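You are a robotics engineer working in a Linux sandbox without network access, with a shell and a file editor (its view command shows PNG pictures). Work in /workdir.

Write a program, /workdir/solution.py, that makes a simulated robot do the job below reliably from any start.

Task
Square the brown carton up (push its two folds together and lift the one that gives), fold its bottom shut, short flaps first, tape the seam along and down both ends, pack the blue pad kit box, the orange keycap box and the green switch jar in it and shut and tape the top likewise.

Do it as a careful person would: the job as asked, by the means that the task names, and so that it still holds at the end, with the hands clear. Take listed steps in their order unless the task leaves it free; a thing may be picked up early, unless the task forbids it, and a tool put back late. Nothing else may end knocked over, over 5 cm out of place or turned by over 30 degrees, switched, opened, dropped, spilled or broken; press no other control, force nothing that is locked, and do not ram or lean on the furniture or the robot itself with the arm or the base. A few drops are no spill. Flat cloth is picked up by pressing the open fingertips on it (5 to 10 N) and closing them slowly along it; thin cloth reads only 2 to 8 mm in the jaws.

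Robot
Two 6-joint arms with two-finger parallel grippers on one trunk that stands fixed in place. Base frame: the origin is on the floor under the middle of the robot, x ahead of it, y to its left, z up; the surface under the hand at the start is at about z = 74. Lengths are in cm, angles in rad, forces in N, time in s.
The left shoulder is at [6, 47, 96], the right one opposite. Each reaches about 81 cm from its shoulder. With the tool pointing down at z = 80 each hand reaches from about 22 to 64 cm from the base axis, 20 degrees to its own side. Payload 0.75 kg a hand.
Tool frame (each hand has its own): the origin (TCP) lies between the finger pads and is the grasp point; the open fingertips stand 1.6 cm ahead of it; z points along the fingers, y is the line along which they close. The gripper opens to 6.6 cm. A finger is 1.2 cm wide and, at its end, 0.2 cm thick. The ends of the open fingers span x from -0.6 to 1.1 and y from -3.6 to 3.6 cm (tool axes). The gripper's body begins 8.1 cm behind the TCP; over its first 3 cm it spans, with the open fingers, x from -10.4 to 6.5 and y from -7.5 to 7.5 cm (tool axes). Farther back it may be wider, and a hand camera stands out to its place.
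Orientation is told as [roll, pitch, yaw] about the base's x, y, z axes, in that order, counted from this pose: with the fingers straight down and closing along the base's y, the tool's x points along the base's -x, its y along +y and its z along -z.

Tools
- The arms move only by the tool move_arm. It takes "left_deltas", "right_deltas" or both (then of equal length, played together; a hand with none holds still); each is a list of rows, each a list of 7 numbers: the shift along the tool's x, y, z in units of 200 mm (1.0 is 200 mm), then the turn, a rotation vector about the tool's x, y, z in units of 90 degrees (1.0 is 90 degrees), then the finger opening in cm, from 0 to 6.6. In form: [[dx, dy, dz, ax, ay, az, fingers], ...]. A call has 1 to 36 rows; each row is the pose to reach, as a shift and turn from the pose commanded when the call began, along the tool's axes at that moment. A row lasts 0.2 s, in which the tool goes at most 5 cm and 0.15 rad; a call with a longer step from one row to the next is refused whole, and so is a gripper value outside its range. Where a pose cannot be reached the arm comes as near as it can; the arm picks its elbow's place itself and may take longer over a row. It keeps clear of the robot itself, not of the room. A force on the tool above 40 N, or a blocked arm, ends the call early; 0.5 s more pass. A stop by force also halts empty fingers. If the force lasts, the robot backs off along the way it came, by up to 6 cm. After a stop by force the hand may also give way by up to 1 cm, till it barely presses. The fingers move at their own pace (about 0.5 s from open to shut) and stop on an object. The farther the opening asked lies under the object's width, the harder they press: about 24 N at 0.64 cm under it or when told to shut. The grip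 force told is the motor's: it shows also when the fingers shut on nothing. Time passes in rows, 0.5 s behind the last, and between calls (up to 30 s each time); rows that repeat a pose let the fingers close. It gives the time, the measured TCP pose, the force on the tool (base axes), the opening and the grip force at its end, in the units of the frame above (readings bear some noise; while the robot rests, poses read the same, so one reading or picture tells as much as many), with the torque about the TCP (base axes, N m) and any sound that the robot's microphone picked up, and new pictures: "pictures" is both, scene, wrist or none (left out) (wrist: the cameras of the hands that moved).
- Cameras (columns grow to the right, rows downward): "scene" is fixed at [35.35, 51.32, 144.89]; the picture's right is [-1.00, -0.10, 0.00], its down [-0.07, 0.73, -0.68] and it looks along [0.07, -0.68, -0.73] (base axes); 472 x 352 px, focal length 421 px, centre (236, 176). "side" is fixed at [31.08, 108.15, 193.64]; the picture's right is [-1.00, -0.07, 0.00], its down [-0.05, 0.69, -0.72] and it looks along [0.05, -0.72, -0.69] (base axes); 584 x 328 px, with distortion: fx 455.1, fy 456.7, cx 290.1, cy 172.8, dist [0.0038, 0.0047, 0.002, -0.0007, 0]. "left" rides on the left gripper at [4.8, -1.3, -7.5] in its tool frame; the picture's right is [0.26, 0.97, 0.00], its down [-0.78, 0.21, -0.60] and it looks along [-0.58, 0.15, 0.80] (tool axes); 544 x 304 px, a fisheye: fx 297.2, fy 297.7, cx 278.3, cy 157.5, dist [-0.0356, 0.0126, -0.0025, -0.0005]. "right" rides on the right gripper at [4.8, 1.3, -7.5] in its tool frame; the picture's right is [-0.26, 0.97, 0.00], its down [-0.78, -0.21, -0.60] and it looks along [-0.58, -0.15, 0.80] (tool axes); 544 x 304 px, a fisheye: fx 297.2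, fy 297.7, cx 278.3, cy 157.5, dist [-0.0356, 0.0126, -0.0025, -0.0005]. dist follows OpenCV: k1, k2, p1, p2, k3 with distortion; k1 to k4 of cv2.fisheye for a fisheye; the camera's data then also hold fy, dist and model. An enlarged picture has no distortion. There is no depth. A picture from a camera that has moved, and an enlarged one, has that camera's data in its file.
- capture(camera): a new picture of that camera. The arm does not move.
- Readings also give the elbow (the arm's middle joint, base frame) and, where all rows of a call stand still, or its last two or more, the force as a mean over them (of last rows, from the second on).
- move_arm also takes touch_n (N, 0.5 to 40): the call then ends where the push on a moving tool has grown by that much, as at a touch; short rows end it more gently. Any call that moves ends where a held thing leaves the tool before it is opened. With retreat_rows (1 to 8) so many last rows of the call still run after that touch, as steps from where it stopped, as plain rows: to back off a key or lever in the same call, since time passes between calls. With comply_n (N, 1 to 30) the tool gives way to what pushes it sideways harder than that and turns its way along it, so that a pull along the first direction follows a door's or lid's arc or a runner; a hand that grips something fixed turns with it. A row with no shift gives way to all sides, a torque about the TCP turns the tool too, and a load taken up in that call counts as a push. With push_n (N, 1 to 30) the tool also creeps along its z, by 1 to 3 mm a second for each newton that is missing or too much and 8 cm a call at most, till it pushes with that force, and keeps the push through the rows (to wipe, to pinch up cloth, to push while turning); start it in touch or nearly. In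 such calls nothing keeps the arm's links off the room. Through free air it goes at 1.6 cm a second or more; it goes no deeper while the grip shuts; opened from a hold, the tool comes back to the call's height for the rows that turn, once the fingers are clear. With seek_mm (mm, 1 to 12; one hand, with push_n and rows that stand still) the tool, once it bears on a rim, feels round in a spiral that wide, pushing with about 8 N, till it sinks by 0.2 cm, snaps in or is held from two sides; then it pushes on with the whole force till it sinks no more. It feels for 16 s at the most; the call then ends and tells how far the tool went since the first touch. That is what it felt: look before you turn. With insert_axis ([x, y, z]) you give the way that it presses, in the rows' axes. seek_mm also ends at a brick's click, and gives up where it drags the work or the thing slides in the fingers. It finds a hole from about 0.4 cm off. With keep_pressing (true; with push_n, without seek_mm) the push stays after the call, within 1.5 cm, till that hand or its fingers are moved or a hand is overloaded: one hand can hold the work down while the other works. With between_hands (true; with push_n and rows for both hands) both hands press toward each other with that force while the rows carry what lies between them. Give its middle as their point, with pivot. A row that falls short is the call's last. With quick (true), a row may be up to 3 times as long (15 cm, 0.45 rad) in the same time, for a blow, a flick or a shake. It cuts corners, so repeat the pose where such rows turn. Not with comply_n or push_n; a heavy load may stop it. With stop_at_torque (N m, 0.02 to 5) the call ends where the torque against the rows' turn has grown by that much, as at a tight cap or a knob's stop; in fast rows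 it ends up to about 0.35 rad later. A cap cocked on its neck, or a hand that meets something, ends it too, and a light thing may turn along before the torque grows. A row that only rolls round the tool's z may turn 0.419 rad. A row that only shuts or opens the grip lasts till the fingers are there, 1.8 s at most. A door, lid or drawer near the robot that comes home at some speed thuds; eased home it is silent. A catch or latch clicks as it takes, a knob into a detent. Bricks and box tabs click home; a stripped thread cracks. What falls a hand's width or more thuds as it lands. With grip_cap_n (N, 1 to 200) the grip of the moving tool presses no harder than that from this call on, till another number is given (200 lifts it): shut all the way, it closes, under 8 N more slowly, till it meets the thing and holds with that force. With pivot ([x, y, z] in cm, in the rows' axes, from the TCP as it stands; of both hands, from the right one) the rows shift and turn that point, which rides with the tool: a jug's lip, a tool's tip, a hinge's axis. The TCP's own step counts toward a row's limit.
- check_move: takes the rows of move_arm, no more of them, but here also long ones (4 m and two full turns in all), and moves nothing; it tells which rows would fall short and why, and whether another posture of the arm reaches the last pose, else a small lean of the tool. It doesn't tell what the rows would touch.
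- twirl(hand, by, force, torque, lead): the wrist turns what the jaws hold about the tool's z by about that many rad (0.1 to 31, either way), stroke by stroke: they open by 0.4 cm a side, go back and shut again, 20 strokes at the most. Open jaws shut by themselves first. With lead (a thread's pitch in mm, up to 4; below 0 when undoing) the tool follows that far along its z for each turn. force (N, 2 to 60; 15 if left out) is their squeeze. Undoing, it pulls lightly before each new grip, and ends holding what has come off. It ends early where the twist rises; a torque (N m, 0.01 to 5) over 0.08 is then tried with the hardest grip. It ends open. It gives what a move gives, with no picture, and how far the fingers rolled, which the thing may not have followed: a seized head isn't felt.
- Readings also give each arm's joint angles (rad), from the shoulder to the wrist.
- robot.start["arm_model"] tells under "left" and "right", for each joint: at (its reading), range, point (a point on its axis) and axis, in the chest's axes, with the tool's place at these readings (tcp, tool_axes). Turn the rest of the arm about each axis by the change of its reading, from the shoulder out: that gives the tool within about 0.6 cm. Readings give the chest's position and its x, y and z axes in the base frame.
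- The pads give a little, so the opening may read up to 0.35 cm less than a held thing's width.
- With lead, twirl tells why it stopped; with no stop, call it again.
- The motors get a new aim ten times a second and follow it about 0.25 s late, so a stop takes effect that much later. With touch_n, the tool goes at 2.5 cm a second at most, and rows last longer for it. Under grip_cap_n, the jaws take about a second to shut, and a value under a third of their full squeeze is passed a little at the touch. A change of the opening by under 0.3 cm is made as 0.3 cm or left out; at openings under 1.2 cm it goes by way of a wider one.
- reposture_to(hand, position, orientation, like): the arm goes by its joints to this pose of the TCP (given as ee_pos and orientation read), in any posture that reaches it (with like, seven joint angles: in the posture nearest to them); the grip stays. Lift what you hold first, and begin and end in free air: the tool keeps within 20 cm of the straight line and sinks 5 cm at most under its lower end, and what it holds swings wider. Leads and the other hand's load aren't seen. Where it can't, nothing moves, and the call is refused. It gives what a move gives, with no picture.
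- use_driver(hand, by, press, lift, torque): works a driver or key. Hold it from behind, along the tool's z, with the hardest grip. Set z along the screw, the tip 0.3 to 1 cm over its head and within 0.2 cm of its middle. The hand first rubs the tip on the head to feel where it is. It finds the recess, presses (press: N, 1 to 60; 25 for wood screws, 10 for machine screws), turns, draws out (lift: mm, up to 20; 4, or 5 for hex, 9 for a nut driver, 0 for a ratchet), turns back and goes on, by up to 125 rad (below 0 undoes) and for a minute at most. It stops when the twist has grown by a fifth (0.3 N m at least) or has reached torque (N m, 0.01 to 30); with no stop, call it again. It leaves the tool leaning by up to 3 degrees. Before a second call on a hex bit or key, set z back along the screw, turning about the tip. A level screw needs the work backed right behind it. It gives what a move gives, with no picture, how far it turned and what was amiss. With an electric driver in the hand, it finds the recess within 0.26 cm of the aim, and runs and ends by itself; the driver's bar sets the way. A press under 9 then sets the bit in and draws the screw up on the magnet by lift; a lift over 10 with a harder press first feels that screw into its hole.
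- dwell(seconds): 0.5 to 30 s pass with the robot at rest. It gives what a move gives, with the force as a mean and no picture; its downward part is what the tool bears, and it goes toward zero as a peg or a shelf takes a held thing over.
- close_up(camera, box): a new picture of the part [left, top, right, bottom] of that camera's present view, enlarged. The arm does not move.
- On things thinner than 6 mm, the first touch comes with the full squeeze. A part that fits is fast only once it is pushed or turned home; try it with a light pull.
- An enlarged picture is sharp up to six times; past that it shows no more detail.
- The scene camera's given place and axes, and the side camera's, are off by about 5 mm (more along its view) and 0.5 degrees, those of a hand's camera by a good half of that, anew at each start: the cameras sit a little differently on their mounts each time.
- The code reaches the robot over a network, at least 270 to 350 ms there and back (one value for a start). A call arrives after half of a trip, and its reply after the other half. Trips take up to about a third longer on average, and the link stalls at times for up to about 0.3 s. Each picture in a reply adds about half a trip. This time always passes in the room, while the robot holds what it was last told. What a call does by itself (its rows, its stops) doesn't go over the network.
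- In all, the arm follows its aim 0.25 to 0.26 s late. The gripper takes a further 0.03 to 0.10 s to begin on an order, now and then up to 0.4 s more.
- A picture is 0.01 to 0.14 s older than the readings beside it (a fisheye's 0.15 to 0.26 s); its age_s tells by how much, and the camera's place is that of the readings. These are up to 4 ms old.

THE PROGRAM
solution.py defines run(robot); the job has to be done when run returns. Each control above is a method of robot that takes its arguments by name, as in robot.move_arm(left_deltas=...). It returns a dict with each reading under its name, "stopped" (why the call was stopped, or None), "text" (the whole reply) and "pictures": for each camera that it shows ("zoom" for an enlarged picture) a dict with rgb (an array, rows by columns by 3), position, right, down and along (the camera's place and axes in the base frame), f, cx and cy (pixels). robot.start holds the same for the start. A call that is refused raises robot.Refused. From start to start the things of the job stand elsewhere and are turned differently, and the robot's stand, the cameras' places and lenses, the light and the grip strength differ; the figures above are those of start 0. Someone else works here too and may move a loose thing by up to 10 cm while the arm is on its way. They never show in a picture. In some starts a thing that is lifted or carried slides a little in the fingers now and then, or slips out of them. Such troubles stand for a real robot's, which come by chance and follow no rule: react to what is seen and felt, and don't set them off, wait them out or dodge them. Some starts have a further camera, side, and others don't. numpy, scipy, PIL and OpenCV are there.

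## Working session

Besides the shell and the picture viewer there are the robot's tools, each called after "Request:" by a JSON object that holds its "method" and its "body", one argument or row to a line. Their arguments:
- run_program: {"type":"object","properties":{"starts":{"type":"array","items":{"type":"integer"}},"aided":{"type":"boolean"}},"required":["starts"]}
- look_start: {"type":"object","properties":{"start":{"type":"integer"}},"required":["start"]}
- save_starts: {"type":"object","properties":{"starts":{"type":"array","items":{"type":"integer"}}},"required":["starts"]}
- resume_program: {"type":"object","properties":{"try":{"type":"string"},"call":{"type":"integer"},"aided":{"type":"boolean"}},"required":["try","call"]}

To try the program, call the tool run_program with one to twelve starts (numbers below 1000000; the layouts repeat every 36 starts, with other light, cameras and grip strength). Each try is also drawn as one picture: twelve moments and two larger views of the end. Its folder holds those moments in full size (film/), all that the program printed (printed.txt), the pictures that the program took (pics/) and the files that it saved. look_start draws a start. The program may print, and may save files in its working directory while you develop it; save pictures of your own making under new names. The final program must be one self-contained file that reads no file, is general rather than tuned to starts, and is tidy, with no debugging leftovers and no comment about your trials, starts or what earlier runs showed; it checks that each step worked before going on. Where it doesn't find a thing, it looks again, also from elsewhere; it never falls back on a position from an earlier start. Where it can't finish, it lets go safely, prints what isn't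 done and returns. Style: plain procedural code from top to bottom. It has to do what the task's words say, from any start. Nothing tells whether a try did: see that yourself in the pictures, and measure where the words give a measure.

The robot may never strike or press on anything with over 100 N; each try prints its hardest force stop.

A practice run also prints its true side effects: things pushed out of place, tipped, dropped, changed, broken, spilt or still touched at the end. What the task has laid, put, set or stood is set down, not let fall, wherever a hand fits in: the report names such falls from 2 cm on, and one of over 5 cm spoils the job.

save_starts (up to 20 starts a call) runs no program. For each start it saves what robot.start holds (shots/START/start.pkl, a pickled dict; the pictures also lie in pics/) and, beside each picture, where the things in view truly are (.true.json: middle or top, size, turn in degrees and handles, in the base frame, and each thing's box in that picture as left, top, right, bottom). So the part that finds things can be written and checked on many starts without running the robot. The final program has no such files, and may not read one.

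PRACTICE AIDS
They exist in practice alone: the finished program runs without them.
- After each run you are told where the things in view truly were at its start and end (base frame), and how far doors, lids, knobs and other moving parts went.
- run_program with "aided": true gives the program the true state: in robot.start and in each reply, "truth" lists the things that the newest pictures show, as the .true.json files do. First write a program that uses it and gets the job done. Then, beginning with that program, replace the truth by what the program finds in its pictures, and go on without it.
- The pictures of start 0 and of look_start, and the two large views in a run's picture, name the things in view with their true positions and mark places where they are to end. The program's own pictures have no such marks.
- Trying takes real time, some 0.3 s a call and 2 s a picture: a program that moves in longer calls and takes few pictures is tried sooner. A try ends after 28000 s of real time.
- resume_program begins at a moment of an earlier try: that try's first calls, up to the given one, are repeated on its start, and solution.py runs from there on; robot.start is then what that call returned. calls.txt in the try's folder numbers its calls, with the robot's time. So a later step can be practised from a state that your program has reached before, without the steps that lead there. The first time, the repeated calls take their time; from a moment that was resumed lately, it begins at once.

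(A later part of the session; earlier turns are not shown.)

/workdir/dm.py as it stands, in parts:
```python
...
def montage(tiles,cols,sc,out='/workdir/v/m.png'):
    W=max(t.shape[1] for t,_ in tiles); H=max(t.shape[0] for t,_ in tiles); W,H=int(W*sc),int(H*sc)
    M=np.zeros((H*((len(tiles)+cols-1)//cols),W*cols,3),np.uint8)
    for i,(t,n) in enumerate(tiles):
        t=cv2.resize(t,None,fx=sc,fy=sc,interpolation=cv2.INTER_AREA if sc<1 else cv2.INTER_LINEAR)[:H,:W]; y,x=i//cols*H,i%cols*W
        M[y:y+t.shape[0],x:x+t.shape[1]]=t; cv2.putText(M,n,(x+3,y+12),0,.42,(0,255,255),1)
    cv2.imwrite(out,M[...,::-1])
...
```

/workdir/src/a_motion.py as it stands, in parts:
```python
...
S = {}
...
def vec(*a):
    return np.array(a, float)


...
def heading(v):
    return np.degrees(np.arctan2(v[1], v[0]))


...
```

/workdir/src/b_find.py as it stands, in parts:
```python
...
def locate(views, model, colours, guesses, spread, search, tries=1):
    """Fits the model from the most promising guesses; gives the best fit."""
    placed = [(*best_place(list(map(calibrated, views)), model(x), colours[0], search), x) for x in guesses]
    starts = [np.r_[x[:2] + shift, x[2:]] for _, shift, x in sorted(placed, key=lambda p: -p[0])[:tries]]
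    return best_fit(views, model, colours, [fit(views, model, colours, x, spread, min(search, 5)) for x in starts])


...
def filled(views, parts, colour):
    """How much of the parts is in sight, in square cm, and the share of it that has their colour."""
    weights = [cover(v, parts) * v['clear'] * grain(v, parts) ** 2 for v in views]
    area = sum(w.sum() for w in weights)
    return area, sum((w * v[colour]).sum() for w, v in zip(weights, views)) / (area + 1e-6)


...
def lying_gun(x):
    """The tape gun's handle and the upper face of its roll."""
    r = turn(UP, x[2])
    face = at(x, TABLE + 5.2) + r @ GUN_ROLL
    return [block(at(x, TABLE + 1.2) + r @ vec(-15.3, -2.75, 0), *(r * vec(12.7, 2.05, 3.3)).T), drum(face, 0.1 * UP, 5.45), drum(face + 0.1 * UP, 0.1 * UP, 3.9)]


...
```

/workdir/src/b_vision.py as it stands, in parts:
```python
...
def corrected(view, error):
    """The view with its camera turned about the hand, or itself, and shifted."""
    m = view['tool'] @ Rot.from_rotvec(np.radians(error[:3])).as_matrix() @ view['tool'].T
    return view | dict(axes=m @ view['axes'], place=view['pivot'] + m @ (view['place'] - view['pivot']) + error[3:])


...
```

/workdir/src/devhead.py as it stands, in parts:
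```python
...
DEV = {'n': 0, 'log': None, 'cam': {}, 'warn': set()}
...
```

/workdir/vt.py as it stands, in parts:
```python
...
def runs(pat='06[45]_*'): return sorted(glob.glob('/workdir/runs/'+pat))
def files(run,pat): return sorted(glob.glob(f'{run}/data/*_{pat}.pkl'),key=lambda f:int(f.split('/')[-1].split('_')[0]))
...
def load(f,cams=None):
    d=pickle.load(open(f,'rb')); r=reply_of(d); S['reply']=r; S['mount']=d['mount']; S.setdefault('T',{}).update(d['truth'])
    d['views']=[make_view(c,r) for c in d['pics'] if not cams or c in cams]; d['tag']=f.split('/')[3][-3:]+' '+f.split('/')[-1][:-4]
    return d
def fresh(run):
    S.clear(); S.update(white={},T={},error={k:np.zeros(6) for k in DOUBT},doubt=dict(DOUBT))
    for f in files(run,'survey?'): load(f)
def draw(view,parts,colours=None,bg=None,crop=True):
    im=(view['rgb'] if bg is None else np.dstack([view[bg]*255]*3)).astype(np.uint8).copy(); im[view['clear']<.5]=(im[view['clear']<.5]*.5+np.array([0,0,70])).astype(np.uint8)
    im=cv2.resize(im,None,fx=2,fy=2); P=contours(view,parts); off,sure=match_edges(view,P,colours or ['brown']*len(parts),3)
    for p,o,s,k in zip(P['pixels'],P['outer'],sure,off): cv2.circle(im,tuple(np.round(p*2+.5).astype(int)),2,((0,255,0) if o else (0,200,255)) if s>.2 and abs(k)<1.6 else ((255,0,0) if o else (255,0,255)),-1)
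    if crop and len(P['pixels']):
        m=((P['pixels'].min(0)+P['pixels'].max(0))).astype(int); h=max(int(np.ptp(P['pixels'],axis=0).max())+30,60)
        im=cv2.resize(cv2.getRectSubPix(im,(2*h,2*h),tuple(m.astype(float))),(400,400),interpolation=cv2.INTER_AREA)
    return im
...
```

```bash
cd /workdir; cat src/b_vision.py src/b_find.py
```

```text
# ---------------------------------------------------------------- pictures

BLUR = 0.5
FINGER = np.array([(x, y, z) for z, xs, ys in ((1.8, (-0.4, 1.2), (-0.25, 0.5)), (-5.4, (-2.9, 3.4), (0.3, 3.6))) for x in xs for y in ys])


def ramp(x, zero, one):
    return np.clip((x - zero) / (one - zero), 0, 1)


def project(view, points):
    local = (points - view['place']) @ view['axes']
    return view['centre'] + view['f'] * local[..., :2] / np.maximum(local[..., 2:], 0.5)


def on_plane(view, pixels, z):
    rays = np.concatenate([(pixels - view['centre']) / view['f'], np.ones_like(pixels[..., :1])], -1) @ view['axes'].T
    return view['place'] + rays * (z - view['place'][2]) / np.minimum(rays[..., 2:], -0.02)


def sample(image, pixels):
    if not pixels.size:
        return np.zeros(pixels.shape[:-1] + image.shape[2:])
    flat = np.clip(pixels, -9, 9999).reshape(-1, 2).astype(np.float32)
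    rows = np.resize(flat, (len(flat) // 1000 + 1, 1000, 2))
    values = cv2.remap(image, rows, None, cv2.INTER_LINEAR).reshape(-1, *image.shape[2:])
    return values[:len(flat)].reshape(*pixels.shape[:-1], *image.shape[2:])


def cover(view, parts, scale=1.0):
    """The mask of these convex parts in the view."""
    mask = np.zeros(np.round(np.array(view['seen'].shape) * scale).astype(int), np.uint8)
    for part in parts:
        cv2.fillConvexPoly(mask, cv2.convexHull(np.round(16 * (scale * (project(view, part) + 0.5) - 0.5)).astype(np.int32)), 1, shift=4)
    return mask


def grain(view, parts):
    """The size of a pixel on these parts."""
    return np.linalg.norm(np.vstack(parts).mean(0) - view['place']) / view['f']


def blobs(shows):
    mask = cv2.morphologyEx((shows > 0.5).astype(np.uint8), cv2.MORPH_CLOSE, np.ones((5, 5)))
    return cv2.findContours(mask, cv2.RETR_EXTERNAL, cv2.CHAIN_APPROX_SIMPLE)[0]


def solid(shows):
    """A colour's map with the print inside its patches filled in."""
    shows = shows.astype(np.float32)
    for blob in blobs(shows):
        cv2.fillConvexPoly(shows, cv2.convexHull(blob), 1)
    return shows


def make_view(name, reply):
    """A picture without distortion, its camera, and for each colour a map of where it shows."""
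    picture = reply['pictures'][name]
    rgb, f, centre = picture['rgb'].astype(np.float32), picture['f'], vec(picture['cx'], picture['cy']) - 0.5
    seen = np.ones(rgb.shape[:2], np.float32)
    view = dict(name=name, place=vec(*picture['position']), axes=np.column_stack([picture[k] for k in ('right', 'down', 'along')]), f=f)
    if picture.get('model') == 'fisheye':
        lens = np.array([[f, 0, centre[0]], [0, picture['fy'], centre[1]], [0, 0, 1]])
        centre = vec(360, 200)
        maps = cv2.fisheye.initUndistortRectifyMap(lens, vec(*picture['dist']), np.eye(3), np.array([[f, 0, 360], [0, f, 200], [0, 0, 1.0]]), (720, 400), cv2.CV_32FC1)
        rgb, seen = cv2.remap(rgb, *maps, cv2.INTER_CUBIC, borderMode=cv2.BORDER_REPLICATE).clip(0, 255), cv2.remap(seen, *maps, cv2.INTER_NEAREST)
    view.update(centre=centre, seen=seen, pivot=view['place'], tool=view['axes'], error=S['error'][name], doubt=S['doubt'][name])
    if name in HANDS:
        p, r = reading(reply, name)
        view.update(pivot=p, tool=r)
        seen[cover(view, [p + ((FINGER + (0, reply[name + '_opening'] / 2, 0)) * (1, side, 1)) @ r.T for side in (-1, 1)]) > 0] = 0
    logs = np.log(cv2.GaussianBlur(rgb, (0, 0), 0.8) + 4)
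    light, a, b = logs.mean(2), logs[..., 0] - logs[..., 1], logs[..., 1] - logs[..., 2]
    grey = (seen > 0) & (light > 4.7) & (np.hypot(a, b - 0.05) < 0.18) & (rgb.max(2) < 252)
    if grey.sum() > S['white'].get(name, (0,))[0]:
        S['white'][name] = (grey.sum(), np.median(a[grey]), np.median(b[grey]), np.median(light[grey]))
    _, a0, b0, light0 = S['white'].get(name, (0, 0, 0.05, 5.3))
    a, b, light = a - a0, b - b0, light - light0
    dark = cv2.morphologyEx(((light < -1.05) & (abs(cv2.blur(a, (3, 3))) < 0.13)).astype(np.uint8), cv2.MORPH_OPEN, np.ones((3, 3)))
    red, amber = ramp(a - b, 0.2, 0.4) * ramp(a, 0.3, 0.45), ramp(a, 0.26, 0.34) * ramp(b - a, 0.1, 0.2) * ramp(b, 0.45, 0.6)
    view.update(rgb=cv2.GaussianBlur(rgb, (0, 0), 0.6), light=light, a=a, b=b, clear=seen * (1 - dark), red=red, gun=np.maximum(red, amber),
                tape=np.maximum(ramp(light, -0.8, -1.2), ramp(a, 0.36, 0.48)), any=np.ones_like(a),
                brown=ramp(a, 0.09, 0.18) * ramp(b, 0.1, 0.22) * ramp(a, 0.52, 0.42) * (1 - dark),
                orange=solid(seen * ramp(a, 0.22, 0.32) * ramp(1.2 * a - b, -0.04, 0.03) * ramp(b - 0.45 * a, 0, 0.06)),
                blue=solid(seen * ramp(a, -0.12, -0.26) * ramp(b, 0.02, -0.08)), green=ramp(a, -0.15, -0.3) * ramp(b, 0.1, 0.25))
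    return view


def look(*cameras):
    return [make_view(name, S['reply'] | {'pictures': S['robot'].capture(camera=name)['pictures']}) for name in cameras]


def corrected(view, error):
    """The view with its camera turned about the hand, or itself, and shifted."""
    m = view['tool'] @ Rot.from_rotvec(np.radians(error[:3])).as_matrix() @ view['tool'].T
    return view | dict(axes=m @ view['axes'], place=view['pivot'] + m @ (view['place'] - view['pivot']) + error[3:])


# ---------------------------------------------------------------- fitting a model's edges to pictures

def block(origin, *sides):
    return origin + np.array([(i, j, k) for i in (0, 1) for j in (0, 1) for k in (0, 1)]) @ np.array(sides)


def drum(centre, axis, radius):
    ring = axes(axis, vec(0.6, 0.5, 0.62)) @ np.array([way(a) for a in range(0, 360, 18)]).T
    return np.vstack([centre + radius * ring.T + side * axis / 2 for side in (-1, 1)])


def hidden(view, points, parts, owner=-1):
    """Which points lie behind a part other than their own."""
    rays, behind = points - view['place'], False
    for k, part in enumerate(parts):
        planes = ConvexHull(part).equations
        slope, room = rays @ planes[:, :3].T, -planes[:, :3] @ view['place'] - planes[:, 3]
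        reach = room / np.where(abs(slope) < 1e-9, 1e-9, slope)
        enter, leave = np.where(slope < 0, reach, 0).max(-1), np.where(slope >= 0, reach, 9).min(-1)
        behind |= (owner != k) & (enter < leave) & (enter < 1 - 0.1 / np.linalg.norm(rays, axis=-1))
    return behind


def contours(view, parts, spacing=5):
    """Points on the parts' visible contours: as blends of two corners, with their outward normal, and whether they are on the whole's outline."""
    corners, starts = np.vstack(parts), np.cumsum([0] + [len(part) for part in parts])
    pixels, sides = project(view, corners), []
    for k in range(len(parts)):
        hull = starts[k] + cv2.convexHull(pixels[starts[k]:starts[k + 1]].astype(np.float32), returnPoints=False).ravel()
        sides += [(i, j, k) for i, j in zip(hull, np.roll(hull, -1))]
    sides = np.array(sides)
    spans = pixels[sides[:, 1]] - pixels[sides[:, 0]]
    counts = np.minimum(np.linalg.norm(spans, axis=1) / spacing + 0.6, 60).astype(int)
    side = np.repeat(np.arange(len(sides)), counts)
    t = ((np.arange(len(side)) - (np.cumsum(counts) - counts)[side] + 0.5) / counts[side])[:, None]
    ends, owner, normal = sides[side, :2], sides[side, 2], spans[side, ::-1] * (1, -1) / np.linalg.norm(spans[side], axis=1, keepdims=True)
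    spots = corners[ends[:, 0]] * (1 - t) + corners[ends[:, 1]] * t
    points = project(view, spots)
    keep = (sample(view['clear'], points) > 0.9) & ~hidden(view, spots, parts, owner)
    mask = cover(view, parts)
    outer = sample(mask, points + 2.5 * normal) + sample(mask, points + 5 * normal) == 0
    return dict(ends=ends[keep], t=t[keep], owner=owner[keep], normal=normal[keep], outer=outer[keep], pixels=points[keep])


def match_edges(view, points, colours, reach):
    """For each contour point the best edge along its normal: how far off it is and how sure."""
    steps = np.arange(-reach - 3, reach + 4)
    lines = points['pixels'][:, None] + steps[:, None] * points['normal'][:, None]
    rgb, clear, own = sample(view['rgb'], lines), sample(view['clear'], lines), np.zeros(lines.shape[:2])
    for colour in set(colours):
        mine = np.array(colours)[points['owner']] == colour
        own[mine] = sample(view[colour], lines[mine])
    change = np.linalg.norm(rgb[:, 4:-2] - rgb[:, 2:-4], axis=2)
    sharp = ramp(change / (rgb.mean((1, 2))[:, None] + 30), 0.04, 0.3)
    peak = (change >= np.roll(change, 1, 1)) & (change >= np.roll(change, -1, 1))
    fitting = np.where((points['outer'] & (np.array(colours)[points['owner']] != 'any'))[:, None], ramp(own[:, :-6] - own[:, 6:], 0.1, 0.7), 0.6 * own[:, :-6] * own[:, 6:])
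    sure = sharp * peak * fitting * clear[:, :-6] * clear[:, 6:]
    sure[:, [0, -1]] = 0
    n, best = np.arange(len(sure)), np.argmax(sure * np.exp(-0.7 * (steps[3:-3] / reach) ** 2), axis=1).clip(1, 2 * reach - 1)
    before, top, after = (change[n, best + k] for k in (-1, 0, 1))
    return steps[3:-3][best] + BLUR + ((after - before) / (4 * top - 2 * before - 2 * after + 1e-6)).clip(-0.5, 0.5), sure[n, best]


def best_shift(view, parts, colour, reach):
    """The shift in the picture, by up to reach cm, at which the parts best cover a patch of this colour; and how well they do."""
    inside = cover(view, parts, 0.25).astype(np.float32)
    rim = cv2.dilate(inside, np.ones((7, 7))) - inside
    x, y, w, h = cv2.boundingRect((inside + rim).astype(np.uint8))
    if not w:
        return np.zeros(2), 0.0
    shows = cv2.resize((2 * view[colour] - 1) * view['clear'], inside.shape[::-1], interpolation=cv2.INTER_AREA)
    n = int(reach / grain(view, parts) / 4)
    scores = cv2.matchTemplate(np.pad(shows, n)[y:y + h + 2 * n, x:x + w + 2 * n], (inside - 0.7 * rim)[y:y + h, x:x + w], cv2.TM_CCORR)
    spot = np.unravel_index(scores.argmax(), scores.shape)
    return 4.0 * (vec(*spot[::-1]) - n), scores.max() * (4 * grain(view, parts)) ** 2


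def solve(views, model, state, prior, spread, targets):
    """Least squares over the model's values and each camera's error, so that the contour points come onto their targets."""
    free, n = np.flatnonzero(spread > 0), len(state) - 6 * len(views)

    def residuals(x):
        state[free] = x
        corners, out = np.vstack(model(state[:n])), [(x - prior[free]) / spread[free]]
        for k, (view, (points, goal, weight)) in enumerate(zip(views, targets)):
            moved = corners[points['ends'][:, 0]] * (1 - points['t']) + corners[points['ends'][:, 1]] * points['t']
            miss = np.sum((project(corrected(view, state[n + 6 * k:n + 6 * k + 6]), moved) - goal) * points['normal'], 1)
            out.append(miss * weight)
        return np.concatenate(out)

    state[free] = least_squares(residuals, state[free], x_scale=spread[free], max_nfev=3).x


def fit(views, model, colours, guess, spread, search=0, errors=None, capture=2.0):
    """Moves the model until its contours lie on the pictures' edges. Gives its values, the share of its outline that was found, and the cameras' errors."""
    n = len(guess)
    prior = np.concatenate([guess] + [view['error'] for view in views])
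    spread = np.concatenate([spread] + [view['doubt'] for view in views])
    state = prior.copy() if errors is None else np.concatenate([guess, np.ravel(errors)])
    widest = min(capture / min(grain(view, model(guess)) for view in views), 48)
    for reach in [0] * bool(search) + [r for r in (48, 34, 22, 14, 9, 6) if r < 1.2 * widest] + [4, 3]:
        parts, targets, found, total = model(state[:n]), [], 0, 1e-6
        for view, error in zip(views, state[n:].reshape(-1, 6)):
            view = corrected(view, error)
            points = contours(view, parts)
            if reach:
                off, sure = match_edges(view, points, colours, reach)
                goal, weight = points['pixels'] + off[:, None] * points['normal'], np.sqrt(sure / (1 + (2.5 * off / reach) ** 2)) / (0.6 * reach)
                hits = (sure > 0.2) * (abs(off) < max(1.6, 0.15 / grain(view, parts)))
                found, total = found + np.sum(hits * points['outer']), total + np.sum(points['outer'])
            else:
                shift, score = best_shift(view, parts, colours[0], search)
                goal, weight = points['pixels'] + shift, points['outer'] * (score > 0) / 20
            targets.append((points, goal, weight))
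        solve(views, model, state, prior, spread, targets)
    return state[:n], found / total, state[n:].reshape(-1, 6)


# ---------------------------------------------------------------- the carton

def carton_parts(c, u, w, angle, flaps):
    """Walls and flaps of the carton about its middle; the flaps at its +w end, short ones first, have these angles, those at the other end the last one."""
    n = np.cross(w, u)
    slant = WIDTH * (cos(angle) * u + sin(angle) * n)
    a = c - (LENGTH * u + slant) / 2
    sides = [(a + slant, -slant), (a + LENGTH * u, slant), (a + LENGTH * u + slant, -LENGTH * u), (a, LENGTH * u)]
    walls, upper, lower = [], [], []
    for k, (start, side) in enumerate(sides):
        out, half = unit(np.cross(side, w)), WALL / 2 - BOARD * (k < 2)
        walls.append(block(start - half * w, side, 2 * half * w, BOARD * out))
        start, side = start + 0.3 * unit(side), side - 0.6 * unit(side)
        for parts, end, bend in ((upper, w, flaps[k]), (lower, -w, flaps[4])):
            parts.append(block(start + half * end, side, (FLAP - 0.1 * (k < 2)) * (cos(bend) * end - sin(bend) * out), BOARD * (cos(bend) * out + sin(bend) * end)))
    return walls + upper + lower


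def lying(x):
    """The tube on its front wall: that wall's middle, its direction, and the angle at the left fold."""
    u = way(x[2])
    return carton_parts(at(x, TABLE + BOARD) + WIDTH / 2 * (cos(x[3]) * u + sin(x[3]) * UP), u, np.cross(u, UP), x[3], np.zeros(5))


def standing(x):
    """The carton on end: middle, seam direction, shear, angles of the near, far, left and right flap, and of those below."""
    rise = FLAP if x[8] < 45 else BOARD
    return carton_parts(at(x, TABLE + rise + WALL / 2), way(x[2]), UP, x[3], x[4:])


# ---------------------------------------------------------------- finding things

BROWN = ['brown'] * 12


def calibrated(view):
    return corrected(view, view['error'])


def edginess(view, parts, colours):
    """How much of the parts' contours lies on edges of the picture."""
    off, sure = match_edges(view, contours(view, parts), colours, 4)
    return 10 * grain(view, parts) * np.sum(sure * np.exp(-(off / 2.5) ** 2) - 0.12)


def agreement(views, parts, colours):
    """How well the parts explain the pictures: by the area of their colour that they cover and by their edges."""
    return sum(np.sum(((2 * v[colours[0]] - 1) * v['clear'])[cover(v, parts) > 0]) * grain(v, parts) ** 2 + edginess(v, parts, colours) for v in views)


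def best_fit(views, model, colours, fits):
    return max(fits, key=lambda found: agreement(list(map(corrected, views, found[2])), model(found[0]), colours))


def best_place(views, parts, colour, reach):
< truncated lines 274-284 >
...    shows = sample((2 * view[colour] - 1) * view['clear'], project(view, cells))
        scores += cv2.matchTemplate(shows, 1.7 * inside - 0.7 * cv2.dilate(inside, np.ones((7, 7))), cv2.TM_CCORR)
    return scores.max(), (vec(*np.unravel_index(scores.argmax(), scores.shape)[::-1]) - n) / 2


def locate(views, model, colours, guesses, spread, search, tries=1):
    """Fits the model from the most promising guesses; gives the best fit."""
    placed = [(*best_place(list(map(calibrated, views)), model(x), colours[0], search), x) for x in guesses]
    starts = [np.r_[x[:2] + shift, x[2:]] for _, shift, x in sorted(placed, key=lambda p: -p[0])[:tries]]
    return best_fit(views, model, colours, [fit(views, model, colours, x, spread, min(search, 5)) for x in starts])


def learn(views, errors):
    """Keeps what a good fit has shown of the errors of the hands' cameras."""
    for view, error in zip(views, errors):
        name = view['name']
        if name in HANDS:
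            known = S['doubt'][name][0] < 2
            S['error'][name] = (S['error'][name] + (0.3 if known else 1) * (error - S['error'][name])) * vec(1, 1, 1, 0, 0, 0)
            S['doubt'][name] = vec(1.3, 1.3, 1.3, 0.4, 0.4, 0.4)


def see_tube(views, c, yaws, search):
    fits = [locate(views, lying, BROWN, [np.r_[c[:2], yaw, angle] for yaw in yaws], vec(8, 8, 12, 25), search) for angle in (2, 15, 30, 45, 65, 90, 110)]
    return best_fit(views, lying, BROWN, fits)


def flap_angle(views, x, k):
    """The angle at which flap k best explains the pictures: by its free edge, by its outline, and by being bright where it faces up."""
    angles = np.arange(-60, 140 if k < 6 else 96, 3.0)
    others = [part for i, part in enumerate(standing(x)) if i != k and not (k > 5 and i in (4, 5) and x[i] > 60)]
    flaps = np.array([standing(np.r_[x[:k], angle, x[k + 1:]])[k] for angle in angles])[:, :, None, None]
    hinge, side, length, thick = flaps[:, 0], *(flaps[:, i] - flaps[:, 0] for i in (4, 2, 1))
    grid = hinge + thick / 2 + np.linspace(0.06, 0.94, 12)[:, None, None] * side + vec(0.15, 0.35, 0.55, 0.75, 0.9, 1)[:, None] * length
    score = np.zeros(len(angles))
    for view in views:
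        pixels, rays = project(view, grid), grid - view['place']
        seen = (sample(view['clear'], pixels) > 0.9) & ~hidden(view, grid, others)
        facing = np.sum(thick * rays, -1) / np.linalg.norm(rays, axis=-1) / BOARD
        brown, lit = sample(view['brown'], pixels), ramp(sample(view['light'], pixels), -0.75, -0.45)
        shade = abs(lit - ramp(-np.sign(facing) * thick[..., 2] / BOARD, 0.1, 0.45))
        face = np.where(sample(cover(view, others), pixels), 0.4 * (brown - 1), 2 * brown - 1) - 0.6 * shade * brown
        across = (pixels[:, -1, -1] - pixels[:, 0, -1])[:, None, None, ::-1] * (1, -1)
        line = np.log(sample(view['rgb'], pixels[:, :, -1:] + across / np.linalg.norm(across, axis=-1, keepdims=True) * np.arange(-3, 4)[:, None]) + 8)
        step = np.linalg.norm(line[:, :, 2:] - line[:, :, :-2], axis=-1) * vec(0.6, 0.9, 1, 0.9, 0.6)
        score += np.sum((face * seen * abs(facing))[..., :-1], (1, 2)) * 0.4 + np.sum((ramp(step.max(-1), 0.04, 0.3) - 0.35) * seen[..., -1], 1)
    return angles[score.argmax()]


def see_standing(views, c, f, flaps, below, search):
    """The standing carton with the angles of its upper flaps; the short ones only while the long ones leave them in sight."""
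    guesses = [np.r_[c[:2], heading(f) + yaw, 90 + shear, flaps, below] for yaw in range(-21, 22, 7) for shear in (0, -9)]
    loose = min(flaps) < 90
    x, share, errors = locate(views, standing, BROWN, guesses, np.r_[5, 5, 10, 5, [4 * loose] * 4, 0], search)
    for _ in range(3 * loose):
        before = x.copy()
        for k in (6, 7, 4, 5):
            if k > 5 or max(x[6:8]) < 25:
                x[k] = flap_angle(list(map(corrected, views, errors)), x, k)
        changed = abs(x - before).max() > 8
        x, share, errors = fit(views, standing, BROWN, x, vec(5, 5, 10, 5, 2, 2, 2, 2, 0), 0, errors, 2 * (changed or share < 0.6))
        if not changed:
            break
    return x, share, errors


def shows_inside(views, c, f, name):
    """Whether a thing's colour shows in the open carton, more vividly than shaded card does."""
    l = np.cross(UP, f)
    floor, mouth = (block(at(c, TABLE + z) - LENGTH / 2 * f - WIDTH / 2 * l, LENGTH * f, WIDTH * l, height * UP) for z, height in ((1, 6), (WALL, 0.5)))
    areas = [np.sum((v[name.split()[0]] > 0.6) * (abs(cv2.blur(v['a'], (3, 3)) - 0.08) > 0.34) * cover(v, [floor]) * cover(v, [mouth]) * v['clear'])
             * grain(v, [floor]) ** 2 for v in views]
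    log('     inside', name[:4], np.array(areas))  #dev
    return max(areas) > 3


def tape_marks(views, x):
    """How clearly tape shows, in the best view, at stations down the far end, along the seam and down the near end."""
    parts, f, l = standing(x), way(x[2]), way(x[2] + 90)
    top, end, wall = at(x, np.vstack(parts)[:, 2].max()), (LENGTH / 2 + BOARD + 0.1) * f, way(x[2] + x[3])
    down = np.arange(1.3, 4.4, 1)[:, None] * UP
    across = vec(-4.6, -4, -3.4, -1.6, -1.2, -0.8, 0.8, 1.2, 1.6, 3.4, 4, 4.6)[:, None]
    marks = []
    for stations, side in ((top + end - down, wall), (top + np.linspace(10.2, -10.2, 25)[:, None] * f, l), (top - end - down, wall)):
        grid, best = stations[:, None] + across * side, np.zeros(len(stations))
        for view in views:
            pixels = project(view, grid)
            seen = np.all((sample(view['seen'], pixels) > 0.9) & ~hidden(view, grid, parts), 1)
            tints = sample(cv2.blur(np.dstack([view[k] for k in ('light', 'a', 'b')]), (5, 5)), pixels).reshape(-1, 4, 3, 3).mean(2)
            for level in np.moveaxis(tints @ vec((1, 2, 0), (0, 1, 1)).T, -1, 0):
                best = np.maximum(best, seen * np.minimum(level[:, 1] - level[:, 0], level[:, 2] - level[:, 3]))
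        marks.append(best)
    return marks


def patches(view, colour, z, smallest, largest):
    """The places, at this height, of the patches of a colour whose area lies between these bounds."""
    view = calibrated(view)
    outlines = [on_plane(view, blob[:, 0].astype(float), z)[:, :2].astype(np.float32) for blob in blobs(view[colour] * view['seen'])]
    spots = [vec(*cv2.minAreaRect(c)[0]) for c in outlines if smallest < cv2.contourArea(c) < largest]
    return [p for p in spots if 15 < p[0] < 75 and abs(p[1]) < 75]


def filled(views, parts, colour):
    """How much of the parts is in sight, in square cm, and the share of it that has their colour."""
    weights = [cover(v, parts) * v['clear'] * grain(v, parts) ** 2 for v in views]
    area = sum(w.sum() for w in weights)
    return area, sum((w * v[colour]).sum() for w, v in zip(weights, views)) / (area + 1e-6)


def item_model(size):
    length, width, height = size
    if length == width:
        return lambda x: [drum(at(x, TABLE + height - LID / 2), LID * UP, width / 2)]
    return lambda x: [block(at(x, TABLE) - (length * way(x[2]) + width * way(x[2] + 90)) / 2, length * way(x[2]), width * way(x[2] + 90), height * UP)]


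def see_item(view, name, spots, yaws, sizes, search):
    """The best fit of a thing near one of these spots: its place, direction and size as it lies; None if there is no good one."""
    colour, fits = name.split()[0], []
    for size in sizes:
        model, boxy = item_model(size), size[0] > size[1]
        for p in spots:
            guesses = [np.r_[p[:2], yaw] for yaw in (yaws if boxy else [0])]
            x, share, errors = locate([view], model, [colour], guesses, vec(20, 20, 20 * boxy), search)
            seen = [corrected(view, errors[0])]
            area, full = filled(seen, model(x), colour)
            log('     item', name[:4], size, x, round(share, 2), round(area), round(full, 2), round(agreement(seen, model(x), [colour]))) if DEV.get('v') else None  #dev
            if share > 0.5 and full > 0.55 and area > 0.3 * size[0] * size[1]:
                fits.append((share * area * full, at(x, TABLE), way(x[2]), size))
    return max(fits, key=lambda f: f[0])[1:] if fits else None


def spot_item(view, name):
    length, width, height = ITEMS[name]
    spots = [p for p in patches(view, name.split()[0], TABLE + height * 0.8, 0.3 * length * width, 3 * length * width) if p[1] > -25]
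    sizes = [(length, width, height)] + [(length, height, width)] * (length > width)
    return see_item(view, name, spots, range(0, 180, 15), sizes, 2)


def lying_gun(x):
    """The tape gun's handle and the upper face of its roll."""
    r = turn(UP, x[2])
    face = at(x, TABLE + 5.2) + r @ GUN_ROLL
    return [block(at(x, TABLE + 1.2) + r @ vec(-15.3, -2.75, 0), *(r * vec(12.7, 2.05, 3.3)).T), drum(face, 0.1 * UP, 5.45), drum(face + 0.1 * UP, 0.1 * UP, 3.9)]


def see_gun(view, guesses, search):
    x, share, errors = locate([view], lying_gun, ['gun'] * 3, guesses, vec(20, 20, 20), search, 2)
    area, full = filled([corrected(view, errors[0])], lying_gun(x)[:1], 'red')
    log('     gun', x, round(share, 2), round(area), round(full, 2)) if DEV.get('v') else None  #dev
    return (at(x, TABLE), way(x[2])) if share > 0.4 and full > 0.7 and area > 12 else None


def spot_gun(view):
    spots = patches(view, 'red', TABLE + 5, 15, 120)
    guesses = [np.r_[p, yaw] for p in spots for yaw in range(-90, 91, 10)]
    return see_gun(view, guesses, 9) if guesses else None


def bare_table(views):
    """A map, two cells to the cm, of where some view shows nothing but the table's top for a cm around."""
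    cells = np.stack(np.meshgrid(np.arange(200) / 2, np.arange(300) / 2 - 75, TABLE, indexing='ij'), -1)[:, :, 0]
    bare = np.zeros((200, 300), np.uint8)
    for view in map(calibrated, views):
        rough = cv2.morphologyEx(view['light'], cv2.MORPH_GRADIENT, np.ones((3, 3)))
        plain = view['seen'] * (np.hypot(view['a'], view['b']) < 0.11) * (view['light'] > -0.65) * (rough < 0.12)
        bare |= cv2.erode((sample(cv2.erode(plain.astype(np.float32), np.ones((2, 2))), project(view, cells)) > 0.9).astype(np.uint8), np.ones((3, 3)))
    return cv2.morphologyEx(bare, cv2.MORPH_OPEN, np.ones((3, 3)))


def table_edge(bare):
    return np.median(np.argmax(np.r_[bare[24:80, 70:220], np.ones((1, 150))], 0)) / 2 + 11


def held_gun(roller, r):
    """The roller, the run of tape up to the roll, the roll and the side plate."""
    def slab(corners, z0, z1):
        return roller + np.array([vec(x, y, z) - GUN_ROLLER for x, y in corners for z in (z0, z1)]) @ r.T

    return [drum(roller, 4.9 * r[:, 2], 1.1), slab([(13.9, -6.1), (14, -6), (2.9, -4.5), (2.8, -4.4)], -2.4, 2.4),
            drum(roller + r @ (GUN_ROLL - GUN_ROLLER), 4.8 * r[:, 2], 5.45),
            slab([(-3.8, -3.1), (-3.8, 2.5), (6.7, 2.5), (14.4, -4.7), (14, -5.6)], -2.85, -2.55),
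            drum(roller + r @ (GUN_ROLL - GUN_ROLLER), 4.95 * r[:, 2], 3.9), slab([(x, y) for x in (-15.3, -2.6) for y in (-2.75, -0.7)], -1.65, 1.65)]


def onto_seam(view, c, f, top):
    """The view from just above the shut carton, corrected by the carton's edges and by its seam, bare or taped."""
    l, middle = np.cross(UP, f), at(c, top)
    box = [block(middle - LENGTH / 2 * f - 7.85 * l, LENGTH * f, 15.7 * l, -WALL * UP)]
    view = corrected(view, fit([view | dict(doubt=vec(2.5, 2.5, 2.5, 0.3, 0.3, 0.2))], lambda x: box, BROWN, np.zeros(1), np.zeros(1))[2][0])
    near, far, a = np.meshgrid(np.arange(-2.5, 2.5, 0.05), np.arange(-2.5, 2.5, 0.1), np.arange(-10, 10, 0.4))
    line = middle + a[..., None] * f + (near + (far - near) * (a + 10) / 20)[..., None] * l
    groove = ramp(cv2.morphologyEx(view['light'], cv2.MORPH_BLACKHAT, np.ones((13, 13))), 0.04, 0.6) * view['seen']
    score = sample(groove, project(view, line))
    for side in (-l, l):
        inner, outer = (project(view, line + k * side) for k in (2.25, 2.55))
        score += 0.5 * ramp(sample(view['b'], inner) - sample(view['b'], outer), 0.04, 0.3) * sample(view['clear'], inner) * sample(view['clear'], outer)
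    best = np.unravel_index(score.sum(2).argmax(), score.shape[:2])
    m = turn(UP, -np.degrees((far[best][0] - near[best][0]) / 20))
    return view | dict(place=middle + m @ (view['place'] - middle - (near[best][0] + far[best][0]) / 2 * l), axes=m @ view['axes'],
                       error=np.zeros(6), doubt=np.zeros(6), clear=view['seen'])


def swung(roller, r, f, x):
    """The held gun's roller and axes after a shift and after turns about the grip, sideways and along the seam."""
    l, grip = np.cross(UP, f), roller + r @ (GUN_GRIP - GUN_ROLLER)
    m = turn(f, x[3]) @ turn(l, x[4])
    return grip + m @ (roller - grip) + x[0] * f + x[1] * l + x[2] * UP, m @ r


def onto_side(view, carton):
    """The view of the carton's left side, corrected by the carton's edges; and the share of them that was found."""
    view = view | dict(doubt=vec(4, 4, 4, 0.8, 0.8, 0.8), clear=view['seen'])
    edges, wall, flap = ['any'] * 12, carton[2], carton[6]
    hinge = flap[1] + np.linspace(0.1, 0.9, 20)[:, None] * (flap[5] - flap[1])

    def merit(found):
        v = corrected(view, found[2][0])
        above, below = (project(v, hinge + 0.9 * unit(side)) for side in (flap[3] - flap[1], wall[1] - wall[3]))
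        shade = ramp(sample(v['light'], above) - sample(v['light'], below), 0, 0.3) * sample(v['brown'], above) * sample(v['seen'], below)
        return (1 + found[1]) * edginess(v, carton, edges) + 60 * shade.mean()

    turns = [vec(x, y, 0, 0, 0, 0) for x in (-4, 0, 4) for y in range(-8, 9, 2)]
    _, share, errors = max((fit([view], lambda x: carton, edges, np.zeros(1), np.zeros(1), 0, view['error'] + t, 1.6) for t in turns), key=merit)
    return corrected(view, errors[0]) | dict(error=np.zeros(6), doubt=np.zeros(6)), share


def see_from_side(view, roller, r, f):
    """Where the held gun is, by a view of its side."""
    def model(x):
        return held_gun(*swung(roller, r, f, x))

    colours, fits = ['any'] * 4 + ['red'] * 2, []
    for swing in (-6, 0, 6):
        guesses = [vec(a, 0, h, swing, lean) for a in (-1.2, -0.6, 0, 0.6, 1.2) for h in np.arange(-2.4, 2, 0.6) for lean in (-4, -2, 0, 2, 4)]
        guess = max(guesses, key=lambda x: edginess(view, model(x), colours))
        fits.append(fit([view], model, colours, guess, vec(0.7, 0.7, 0.7, 3, 2), 0, None, 0.8))
    x, share, _ = max(fits, key=lambda found: edginess(view, model(found[0]), colours))
    return swung(roller, r, f, x), share


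def see_from_front(view, roller, r, f, swings):
    """Where the held gun is, by a view along the seam; it may have swung sideways in the fingers by these angles."""
    def model(x):
        return held_gun(*swung(roller, r, f, x))[:4]

    colours = ['tape'] * 4
    x = max((vec(0, 0, h, swing, 0) for swing in swings for h in (-0.5, 0, 0.5)), key=lambda x: agreement([view], model(x), colours))
    x, share, _ = fit([view], model, colours, x, vec(0.4, 1, 0.6, 3, 1.5), 0, None, 0.9)
    return swung(roller, r, f, x), share
```

```bash
cd /workdir; cat vt.py | head -40; cat dm.py | head -30; for s in 144 145 146 147 149 150 151 152 153 154 155 157; do echo "$s: $(grep -E '#[0-9]+ gun' runs/074_start$s/log.txt | sed -E 's/.*gun (None).*/None/; s/.*err //; s/ +/ /g; s/\[ /[/' | tr '\n' ';' | cut -c1-420)"; done
```

```text
# offline vision test helpers
import sys,glob,pickle,time,os
from dm import montage
src=''.join(open(f'/workdir/src/{p}.py').read() for p in ('a_motion','b_vision','b_find','c_job') if os.path.exists(f'/workdir/src/{p}.py'))
exec(compile(src,'lib','exec'))
np.set_printoptions(precision=1,suppress=True,linewidth=200)
DOUBT={'scene':np.full(6,.3),'left':vec(2.5,2.5,2.5,.4,.4,.4),'right':vec(2.5,2.5,2.5,.4,.4,.4)}; DEV={}
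_t=open('/workdir/src/b_truth.py').read()
import re
for fn in ('box_truth','shear','flap_truth'): exec(re.search(r'def %s\(.*?\n\n\n'%fn,_t,re.S).group(0))
def runs(pat='06[45]_*'): return sorted(glob.glob('/workdir/runs/'+pat))
def files(run,pat): return sorted(glob.glob(f'{run}/data/*_{pat}.pkl'),key=lambda f:int(f.split('/')[-1].split('_')[0]))
def reply_of(d):
    r={'pictures':d['pics']}
    for h in HANDS:
        p,R=d['pose'][h]; r[h+'_ee_pos']=p; r[h+'_orientation']=Rot.from_matrix(R@DOWN_AXES).as_euler('xyz'); r[h+'_opening']=d['opening'][h]
    return r
def load(f,cams=None):
    d=pickle.load(open(f,'rb')); r=reply_of(d); S['reply']=r; S['mount']=d['mount']; S.setdefault('T',{}).update(d['truth'])
    d['views']=[make_view(c,r) for c in d['pics'] if not cams or c in cams]; d['tag']=f.split('/')[3][-3:]+' '+f.split('/')[-1][:-4]
    return d
def fresh(run):
    S.clear(); S.update(white={},T={},error={k:np.zeros(6) for k in DOUBT},doubt=dict(DOUBT))
    for f in files(run,'survey?'): load(f)
def draw(view,parts,colours=None,bg=None,crop=True):
    im=(view['rgb'] if bg is None else np.dstack([view[bg]*255]*3)).astype(np.uint8).copy(); im[view['clear']<.5]=(im[view['clear']<.5]*.5+np.array([0,0,70])).astype(np.uint8)
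    im=cv2.resize(im,None,fx=2,fy=2); P=contours(view,parts); off,sure=match_edges(view,P,colours or ['brown']*len(parts),3)
    for p,o,s,k in zip(P['pixels'],P['outer'],sure,off): cv2.circle(im,tuple(np.round(p*2+.5).astype(int)),2,((0,255,0) if o else (0,200,255)) if s>.2 and abs(k)<1.6 else ((255,0,0) if o else (255,0,255)),-1)
    if crop and len(P['pixels']):
        m=((P['pixels'].min(0)+P['pixels'].max(0))).astype(int); h=max(int(np.ptp(P['pixels'],axis=0).max())+30,60)
        im=cv2.resize(cv2.getRectSubPix(im,(2*h,2*h),tuple(m.astype(float))),(400,400),interpolation=cv2.INTER_AREA)
    return im
def true_carton(d):
    T=d['truth']; c,u,n,w=box_truth(T); th=shear(T)
    if abs(w[2])<.5: return lying,np.r_[(c-7.5*cos(th)*u)[:2],heading(u),th]
    f=way(-14+wrap(heading(u)+14,180)); sh=th if np.cross(u,n)[2]>0 else 180-th
    return standing,np.r_[c[:2],heading(f),sh,flap_truth(T,f),0 if w[2]<0 else 90]
def true_gun(d,f):
    g=d['truth'].get('red tape gun'); l=np.cross(UP,f); F=np.column_stack([f,l,UP]); e=F.T@(vec(*g['handles'][0])-vec(*g['centre']))
    le=np.degrees(np.arctan2(-e[0],e[2]))-10.6; side=np.degrees(np.arcsin(e[1]/9.35))
# dm.py cols scale cams pattern... : montage of dump pictures -> v/m.png
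import sys,glob,pickle,cv2,numpy as np
def montage(tiles,cols,sc,out='/workdir/v/m.png'):
    W=max(t.shape[1] for t,_ in tiles); H=max(t.shape[0] for t,_ in tiles); W,H=int(W*sc),int(H*sc)
    M=np.zeros((H*((len(tiles)+cols-1)//cols),W*cols,3),np.uint8)
    for i,(t,n) in enumerate(tiles):
        t=cv2.resize(t,None,fx=sc,fy=sc,interpolation=cv2.INTER_AREA if sc<1 else cv2.INTER_LINEAR)[:H,:W]; y,x=i//cols*H,i%cols*W
        M[y:y+t.shape[0],x:x+t.shape[1]]=t; cv2.putText(M,n,(x+3,y+12),0,.42,(0,255,255),1)
    cv2.imwrite(out,M[...,::-1])
if __name__=='__main__':
    T=[]
    for pat in sys.argv[4:]:
        for f in sorted(glob.glob('/workdir/runs/'+pat)):
            d=pickle.load(open(f,'rb'))
            T+=[(d['pics'][c]['rgb'],f.split('/')[3][-3:]+' '+f.split('/')[-1][:-4]+' '+c) for c in sys.argv[3].split(',') if c in d['pics']]
    montage(T,int(sys.argv[1]),float(sys.argv[2]))
144:  #3 gun (array([52.3, -56.5]), -13) None;[0.4 1.6] 1;[-1.3 0.3] 1;None;[0.5 1.6] 1;[0.5 -0.1] 1;None;[0.5 1.6] 1;[0.5 -0.1] 2;None;[0.5 1.5] 1;[0.5 -0.1] 1;None;
145:  #3 gun (array([52.1, -53.2]), -7) None;[0. 0.2] 1;[-0.8 -0.4] 2;[1.3 -0.2] 2;[0.1 1.2] -3;
146:  #3 gun (array([39. , -56.9]), -9) None;[0.4 0.3] 0;[1.4 0.2] -1;[1.6 -0.1] -2;[6.5 -8. ] 9;
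147:  #3 gun (array([40.1, -56.2]), -18) None;[-0.2 1.1] 2;[-0.9 -0.1] 3;[-0.1 0.3] 4;[-0.7 1.7] 9;[-0.2 1. ] 2;[-0.8 0. ] 3;[-0.2 0.3] 3;[-0.7 1.5] 9;[-0.3 0.9] 2;[-0.9 0.1] 3;[-0.1 0.3] 2;[-2. 3.7] 7;[-0.1 0.8] 2;[0.8 -0.8] 3;[0. 0.2] 2;[-0.6 1.6] 9;[-0.2 0.9] 1;[-1. 0.] 2;[-0.3 0.5] 2;[-1. 1.8] 9;[-0.3 0.8] 1;[-0.9 0. ] 2;[-0.2 0.3] 1;[-0.8 1.7] 10;[-0.3 0.9] 1;[-0.9 -0. ] 2;[-0.3 0.4] 2;[-1.2 1.9] 9;[-0.3 0.8] 1;[-1. 
149:  #3 gun (array([46.8, -55. ]), -24) None;[-0.3 0.4] -1;[0.4 1. ] -3;[0.8 -0.2] -3;[-1.6 -0. ] -5;[-0.4 0.1] -1;[0.7 0.7] -3;[0.8 -0.1] -3;[-0.9 -0.3] -5;[-0.3 0. ] 0;[0.6 0.7] -3;[0.8 -0.1] -3;[-0.6 -0.6] -5;[-0.4 0.1] 0;[0.1 1.2] -3;[0.7 0. ] -3;[-0.2 -0.5] -6;[-0.3 0.1] 0;[0.3 1.1] -3;[0.7 0. ] -3;[-0.5 -0.5] -5;[-0.2 0.6] 0;[0.7 0.8] -2;[0.9 -0.1] -3;[-2.3 -0.2] -4;[-0.4 0.3] -1;[0.5 0.8] -3;[0.8 -0.2] -3;[-1.1 0.
150:  #3 gun (array([48.7, -42.3]), -10) None;[-0.3 -0.5] 0;[0.3 0. ] 0;[1.8 0.1] 0;[14.5 -9.2] -18;
151:  #3 gun (array([38.8, -56.4]), -9) None;[0. 0.6] 0;[0.2 0.1] -1;[0.3 -0.3] -1;[-0.6 0.5] -2;
152:  #3 gun (array([38.4, -47.3]), 0) None;[-0.4 0.6] 0;[0.5 0.2] -1;[0.5 -0.2] -1;[-2.1 -0.3] -4;[-0.4 0.6] 0;[0.8 0.2] -1;[0.6 -0.2] -2;[-1.9 -0.1] -5;[-0.4 0.7] 0;[0.6 0.2] -1;[0.5 -0.3] -1;[-0.5 -0.3] -5;
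153:  #3 gun (array([47.9, -52. ]), -11) None;[0.1 0. ] 0;[-0.2 -0. ] -1;[1.6 -0.5] -1;[0.1 0. ] 0;[1.5 -0.5] -1;[1.6 -0.7] 0;[0.1 0.5] 1;[-0.2 0.1] 0;[1.5 -0.6] 0;[0.1 0.3] 2;[0.2 0.6] 0;[-0.2 0. ] 0;[1.7 -0.7] 0;[-0. 0.8] 1;
154:  #3 gun (array([43.7, -51.7]), -17) None;[0.3 0.8] 1;[-0.9 0.1] 1;[1.2 -0.1] 2;[-0.3 0.7] 2;[0.1 0.3] 0;[1. -0.6] 1;[1.2 -0.2] 1;[-0.6 0.8] 2;[0.1 0.4] 1;[1. -0.5] 1;None;[0.1 0.4] 1;[-0.8 0.1] 2;[1.1 -0.2] 1;[-0.7 0.8] 1;[0.2 0.5] 1;[1. -0.5] 1;None;[0.2 0.5] 1;[1. -0.6] 1;None;[0.2 0.5] 1;[-0.8 0.1] 2;None;[0.3 0.5] 1;[1. -0.5] 1;None;
155:  #3 gun (array([50.3, -49.6]), -13) None;[0.3 -0.2] 0;[1.7 -0.1] -2;[1.4 -0.6] -2;[-1.5 0.2] -2;[0.3 -0.3] -1;[1.7 -0.1] -2;[1.4 -0.4] -2;[0.1 0. ] -3;[0.4 0.1] 0;[1.6 0.1] -2;[1.4 -0.3] -2;[-0.5 0.3] -2;
157:  #3 gun (array([48.2, -55.7]), 14) None;[0.1 0.1] 1;[-0.1 0.5] 0;[1.5 0.5] -1;[-0.4 1. ] -1;[0. 0.3] 1;[-0.2 0.6] 0;[1.4 0.7] -1;[-0.3 0.9] -4;[0. 0.2] 1;[-0.2 0.6] -1;[1.4 0.6] -1;[0.2 0.7] -3;
```

```bash
cd /workdir; export OMP_NUM_THREADS=1 OPENBLAS_NUM_THREADS=1; cat > t33.py <<'E'
from vt import *
def log(*a): print(*a)
DEV['v']=1
T=[]
for s,ns in (('144',(28,29)),('154',(77,78)),('153',None)):
    run=runs('074_start'+s)[0]; fresh(run)
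    fs=files(run,'reach_for_gun')
    if ns: fs=[f for f in fs if int(f.split('/')[-1].split('_')[0]) in ns]
    else: fs=fs[:2]
    for f in fs:
        d=pickle.load(open(f,'rb')); S.update({k:d['S'][k] for k in ('white','error','doubt')})
        d=load(f); a=d['args']; v=d['views'][0]
        guess=np.r_[a['c'][:2],heading(a['nose'])]
        x, share, errors = locate([v], lying_gun, ['gun'] * 3, [guess], vec(20, 20, 20), 3, 2)
        area, full = filled([corrected(v, errors[0])], lying_gun(x)[:1], 'red')
        print(d['tag'],guess,x,round(share,2),area,full,errors, d['truth']['red tape gun']['centre'])
        T.append((draw(corrected(v,errors[0]),lying_gun(x),['gun']*3,crop=False),d['tag']))
montage(T,2,.45)
E
python3 t33.py
```

```text
144 28_reach_for_gun [ 52.1 -54.  -11.8] [ 50.4 -55.3 -11.8] 0.62 32.572823480851774 0.9382414398416312 [[-1.8 -2.  -5.1  0.  -0.  -0.2]] [51.7, -55.6, 76.9]
144 29_reach_for_gun [ 51.8 -55.6 -11.8] [ 52.9 -55.6 -11.4] 0.55 32.9104159357828 0.6687318461652896 [[-2.6 -2.5 -5.6 -0.  -0.   0.1]] [51.7, -55.6, 76.9]
154 77_reach_for_gun [ 44.6 -52.  -16.7] [ 45.4 -53.  -16.6] 0.76 31.924517520244326 0.8352563769852798 [[-3.1 -0.3 -0.9 -0.   0.   0.1]] [44.4, -52.5, 76.9]
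154 78_reach_for_gun [ 44.4 -52.7 -16.7] [ 45.6 -52.7 -16.6] 0.44 33.68964543260911 0.6827710532970394 [[-3.4 -1.7 -1.5 -0.   0.  -0.4]] [44.4, -52.5, 76.9]
153 15_reach_for_gun [ 48.1 -52.1 -11.1] [ 47.8 -52.1 -11.8] 0.6 32.49108277131549 0.9526816882320603 [[ 0.6 -0.6 -1.9  0.  -0.   0. ]] [48.0, -52.1, 76.9]
153 16_reach_for_gun [ 48.1 -52.1 -11.1] [ 49.6 -52.6 -12.1] 0.67 32.21329762154849 0.7650545129630545 [[ 1.2  1.2 -1.5 -0.   0.   0.3]] [48.0, -52.1, 76.9]
```

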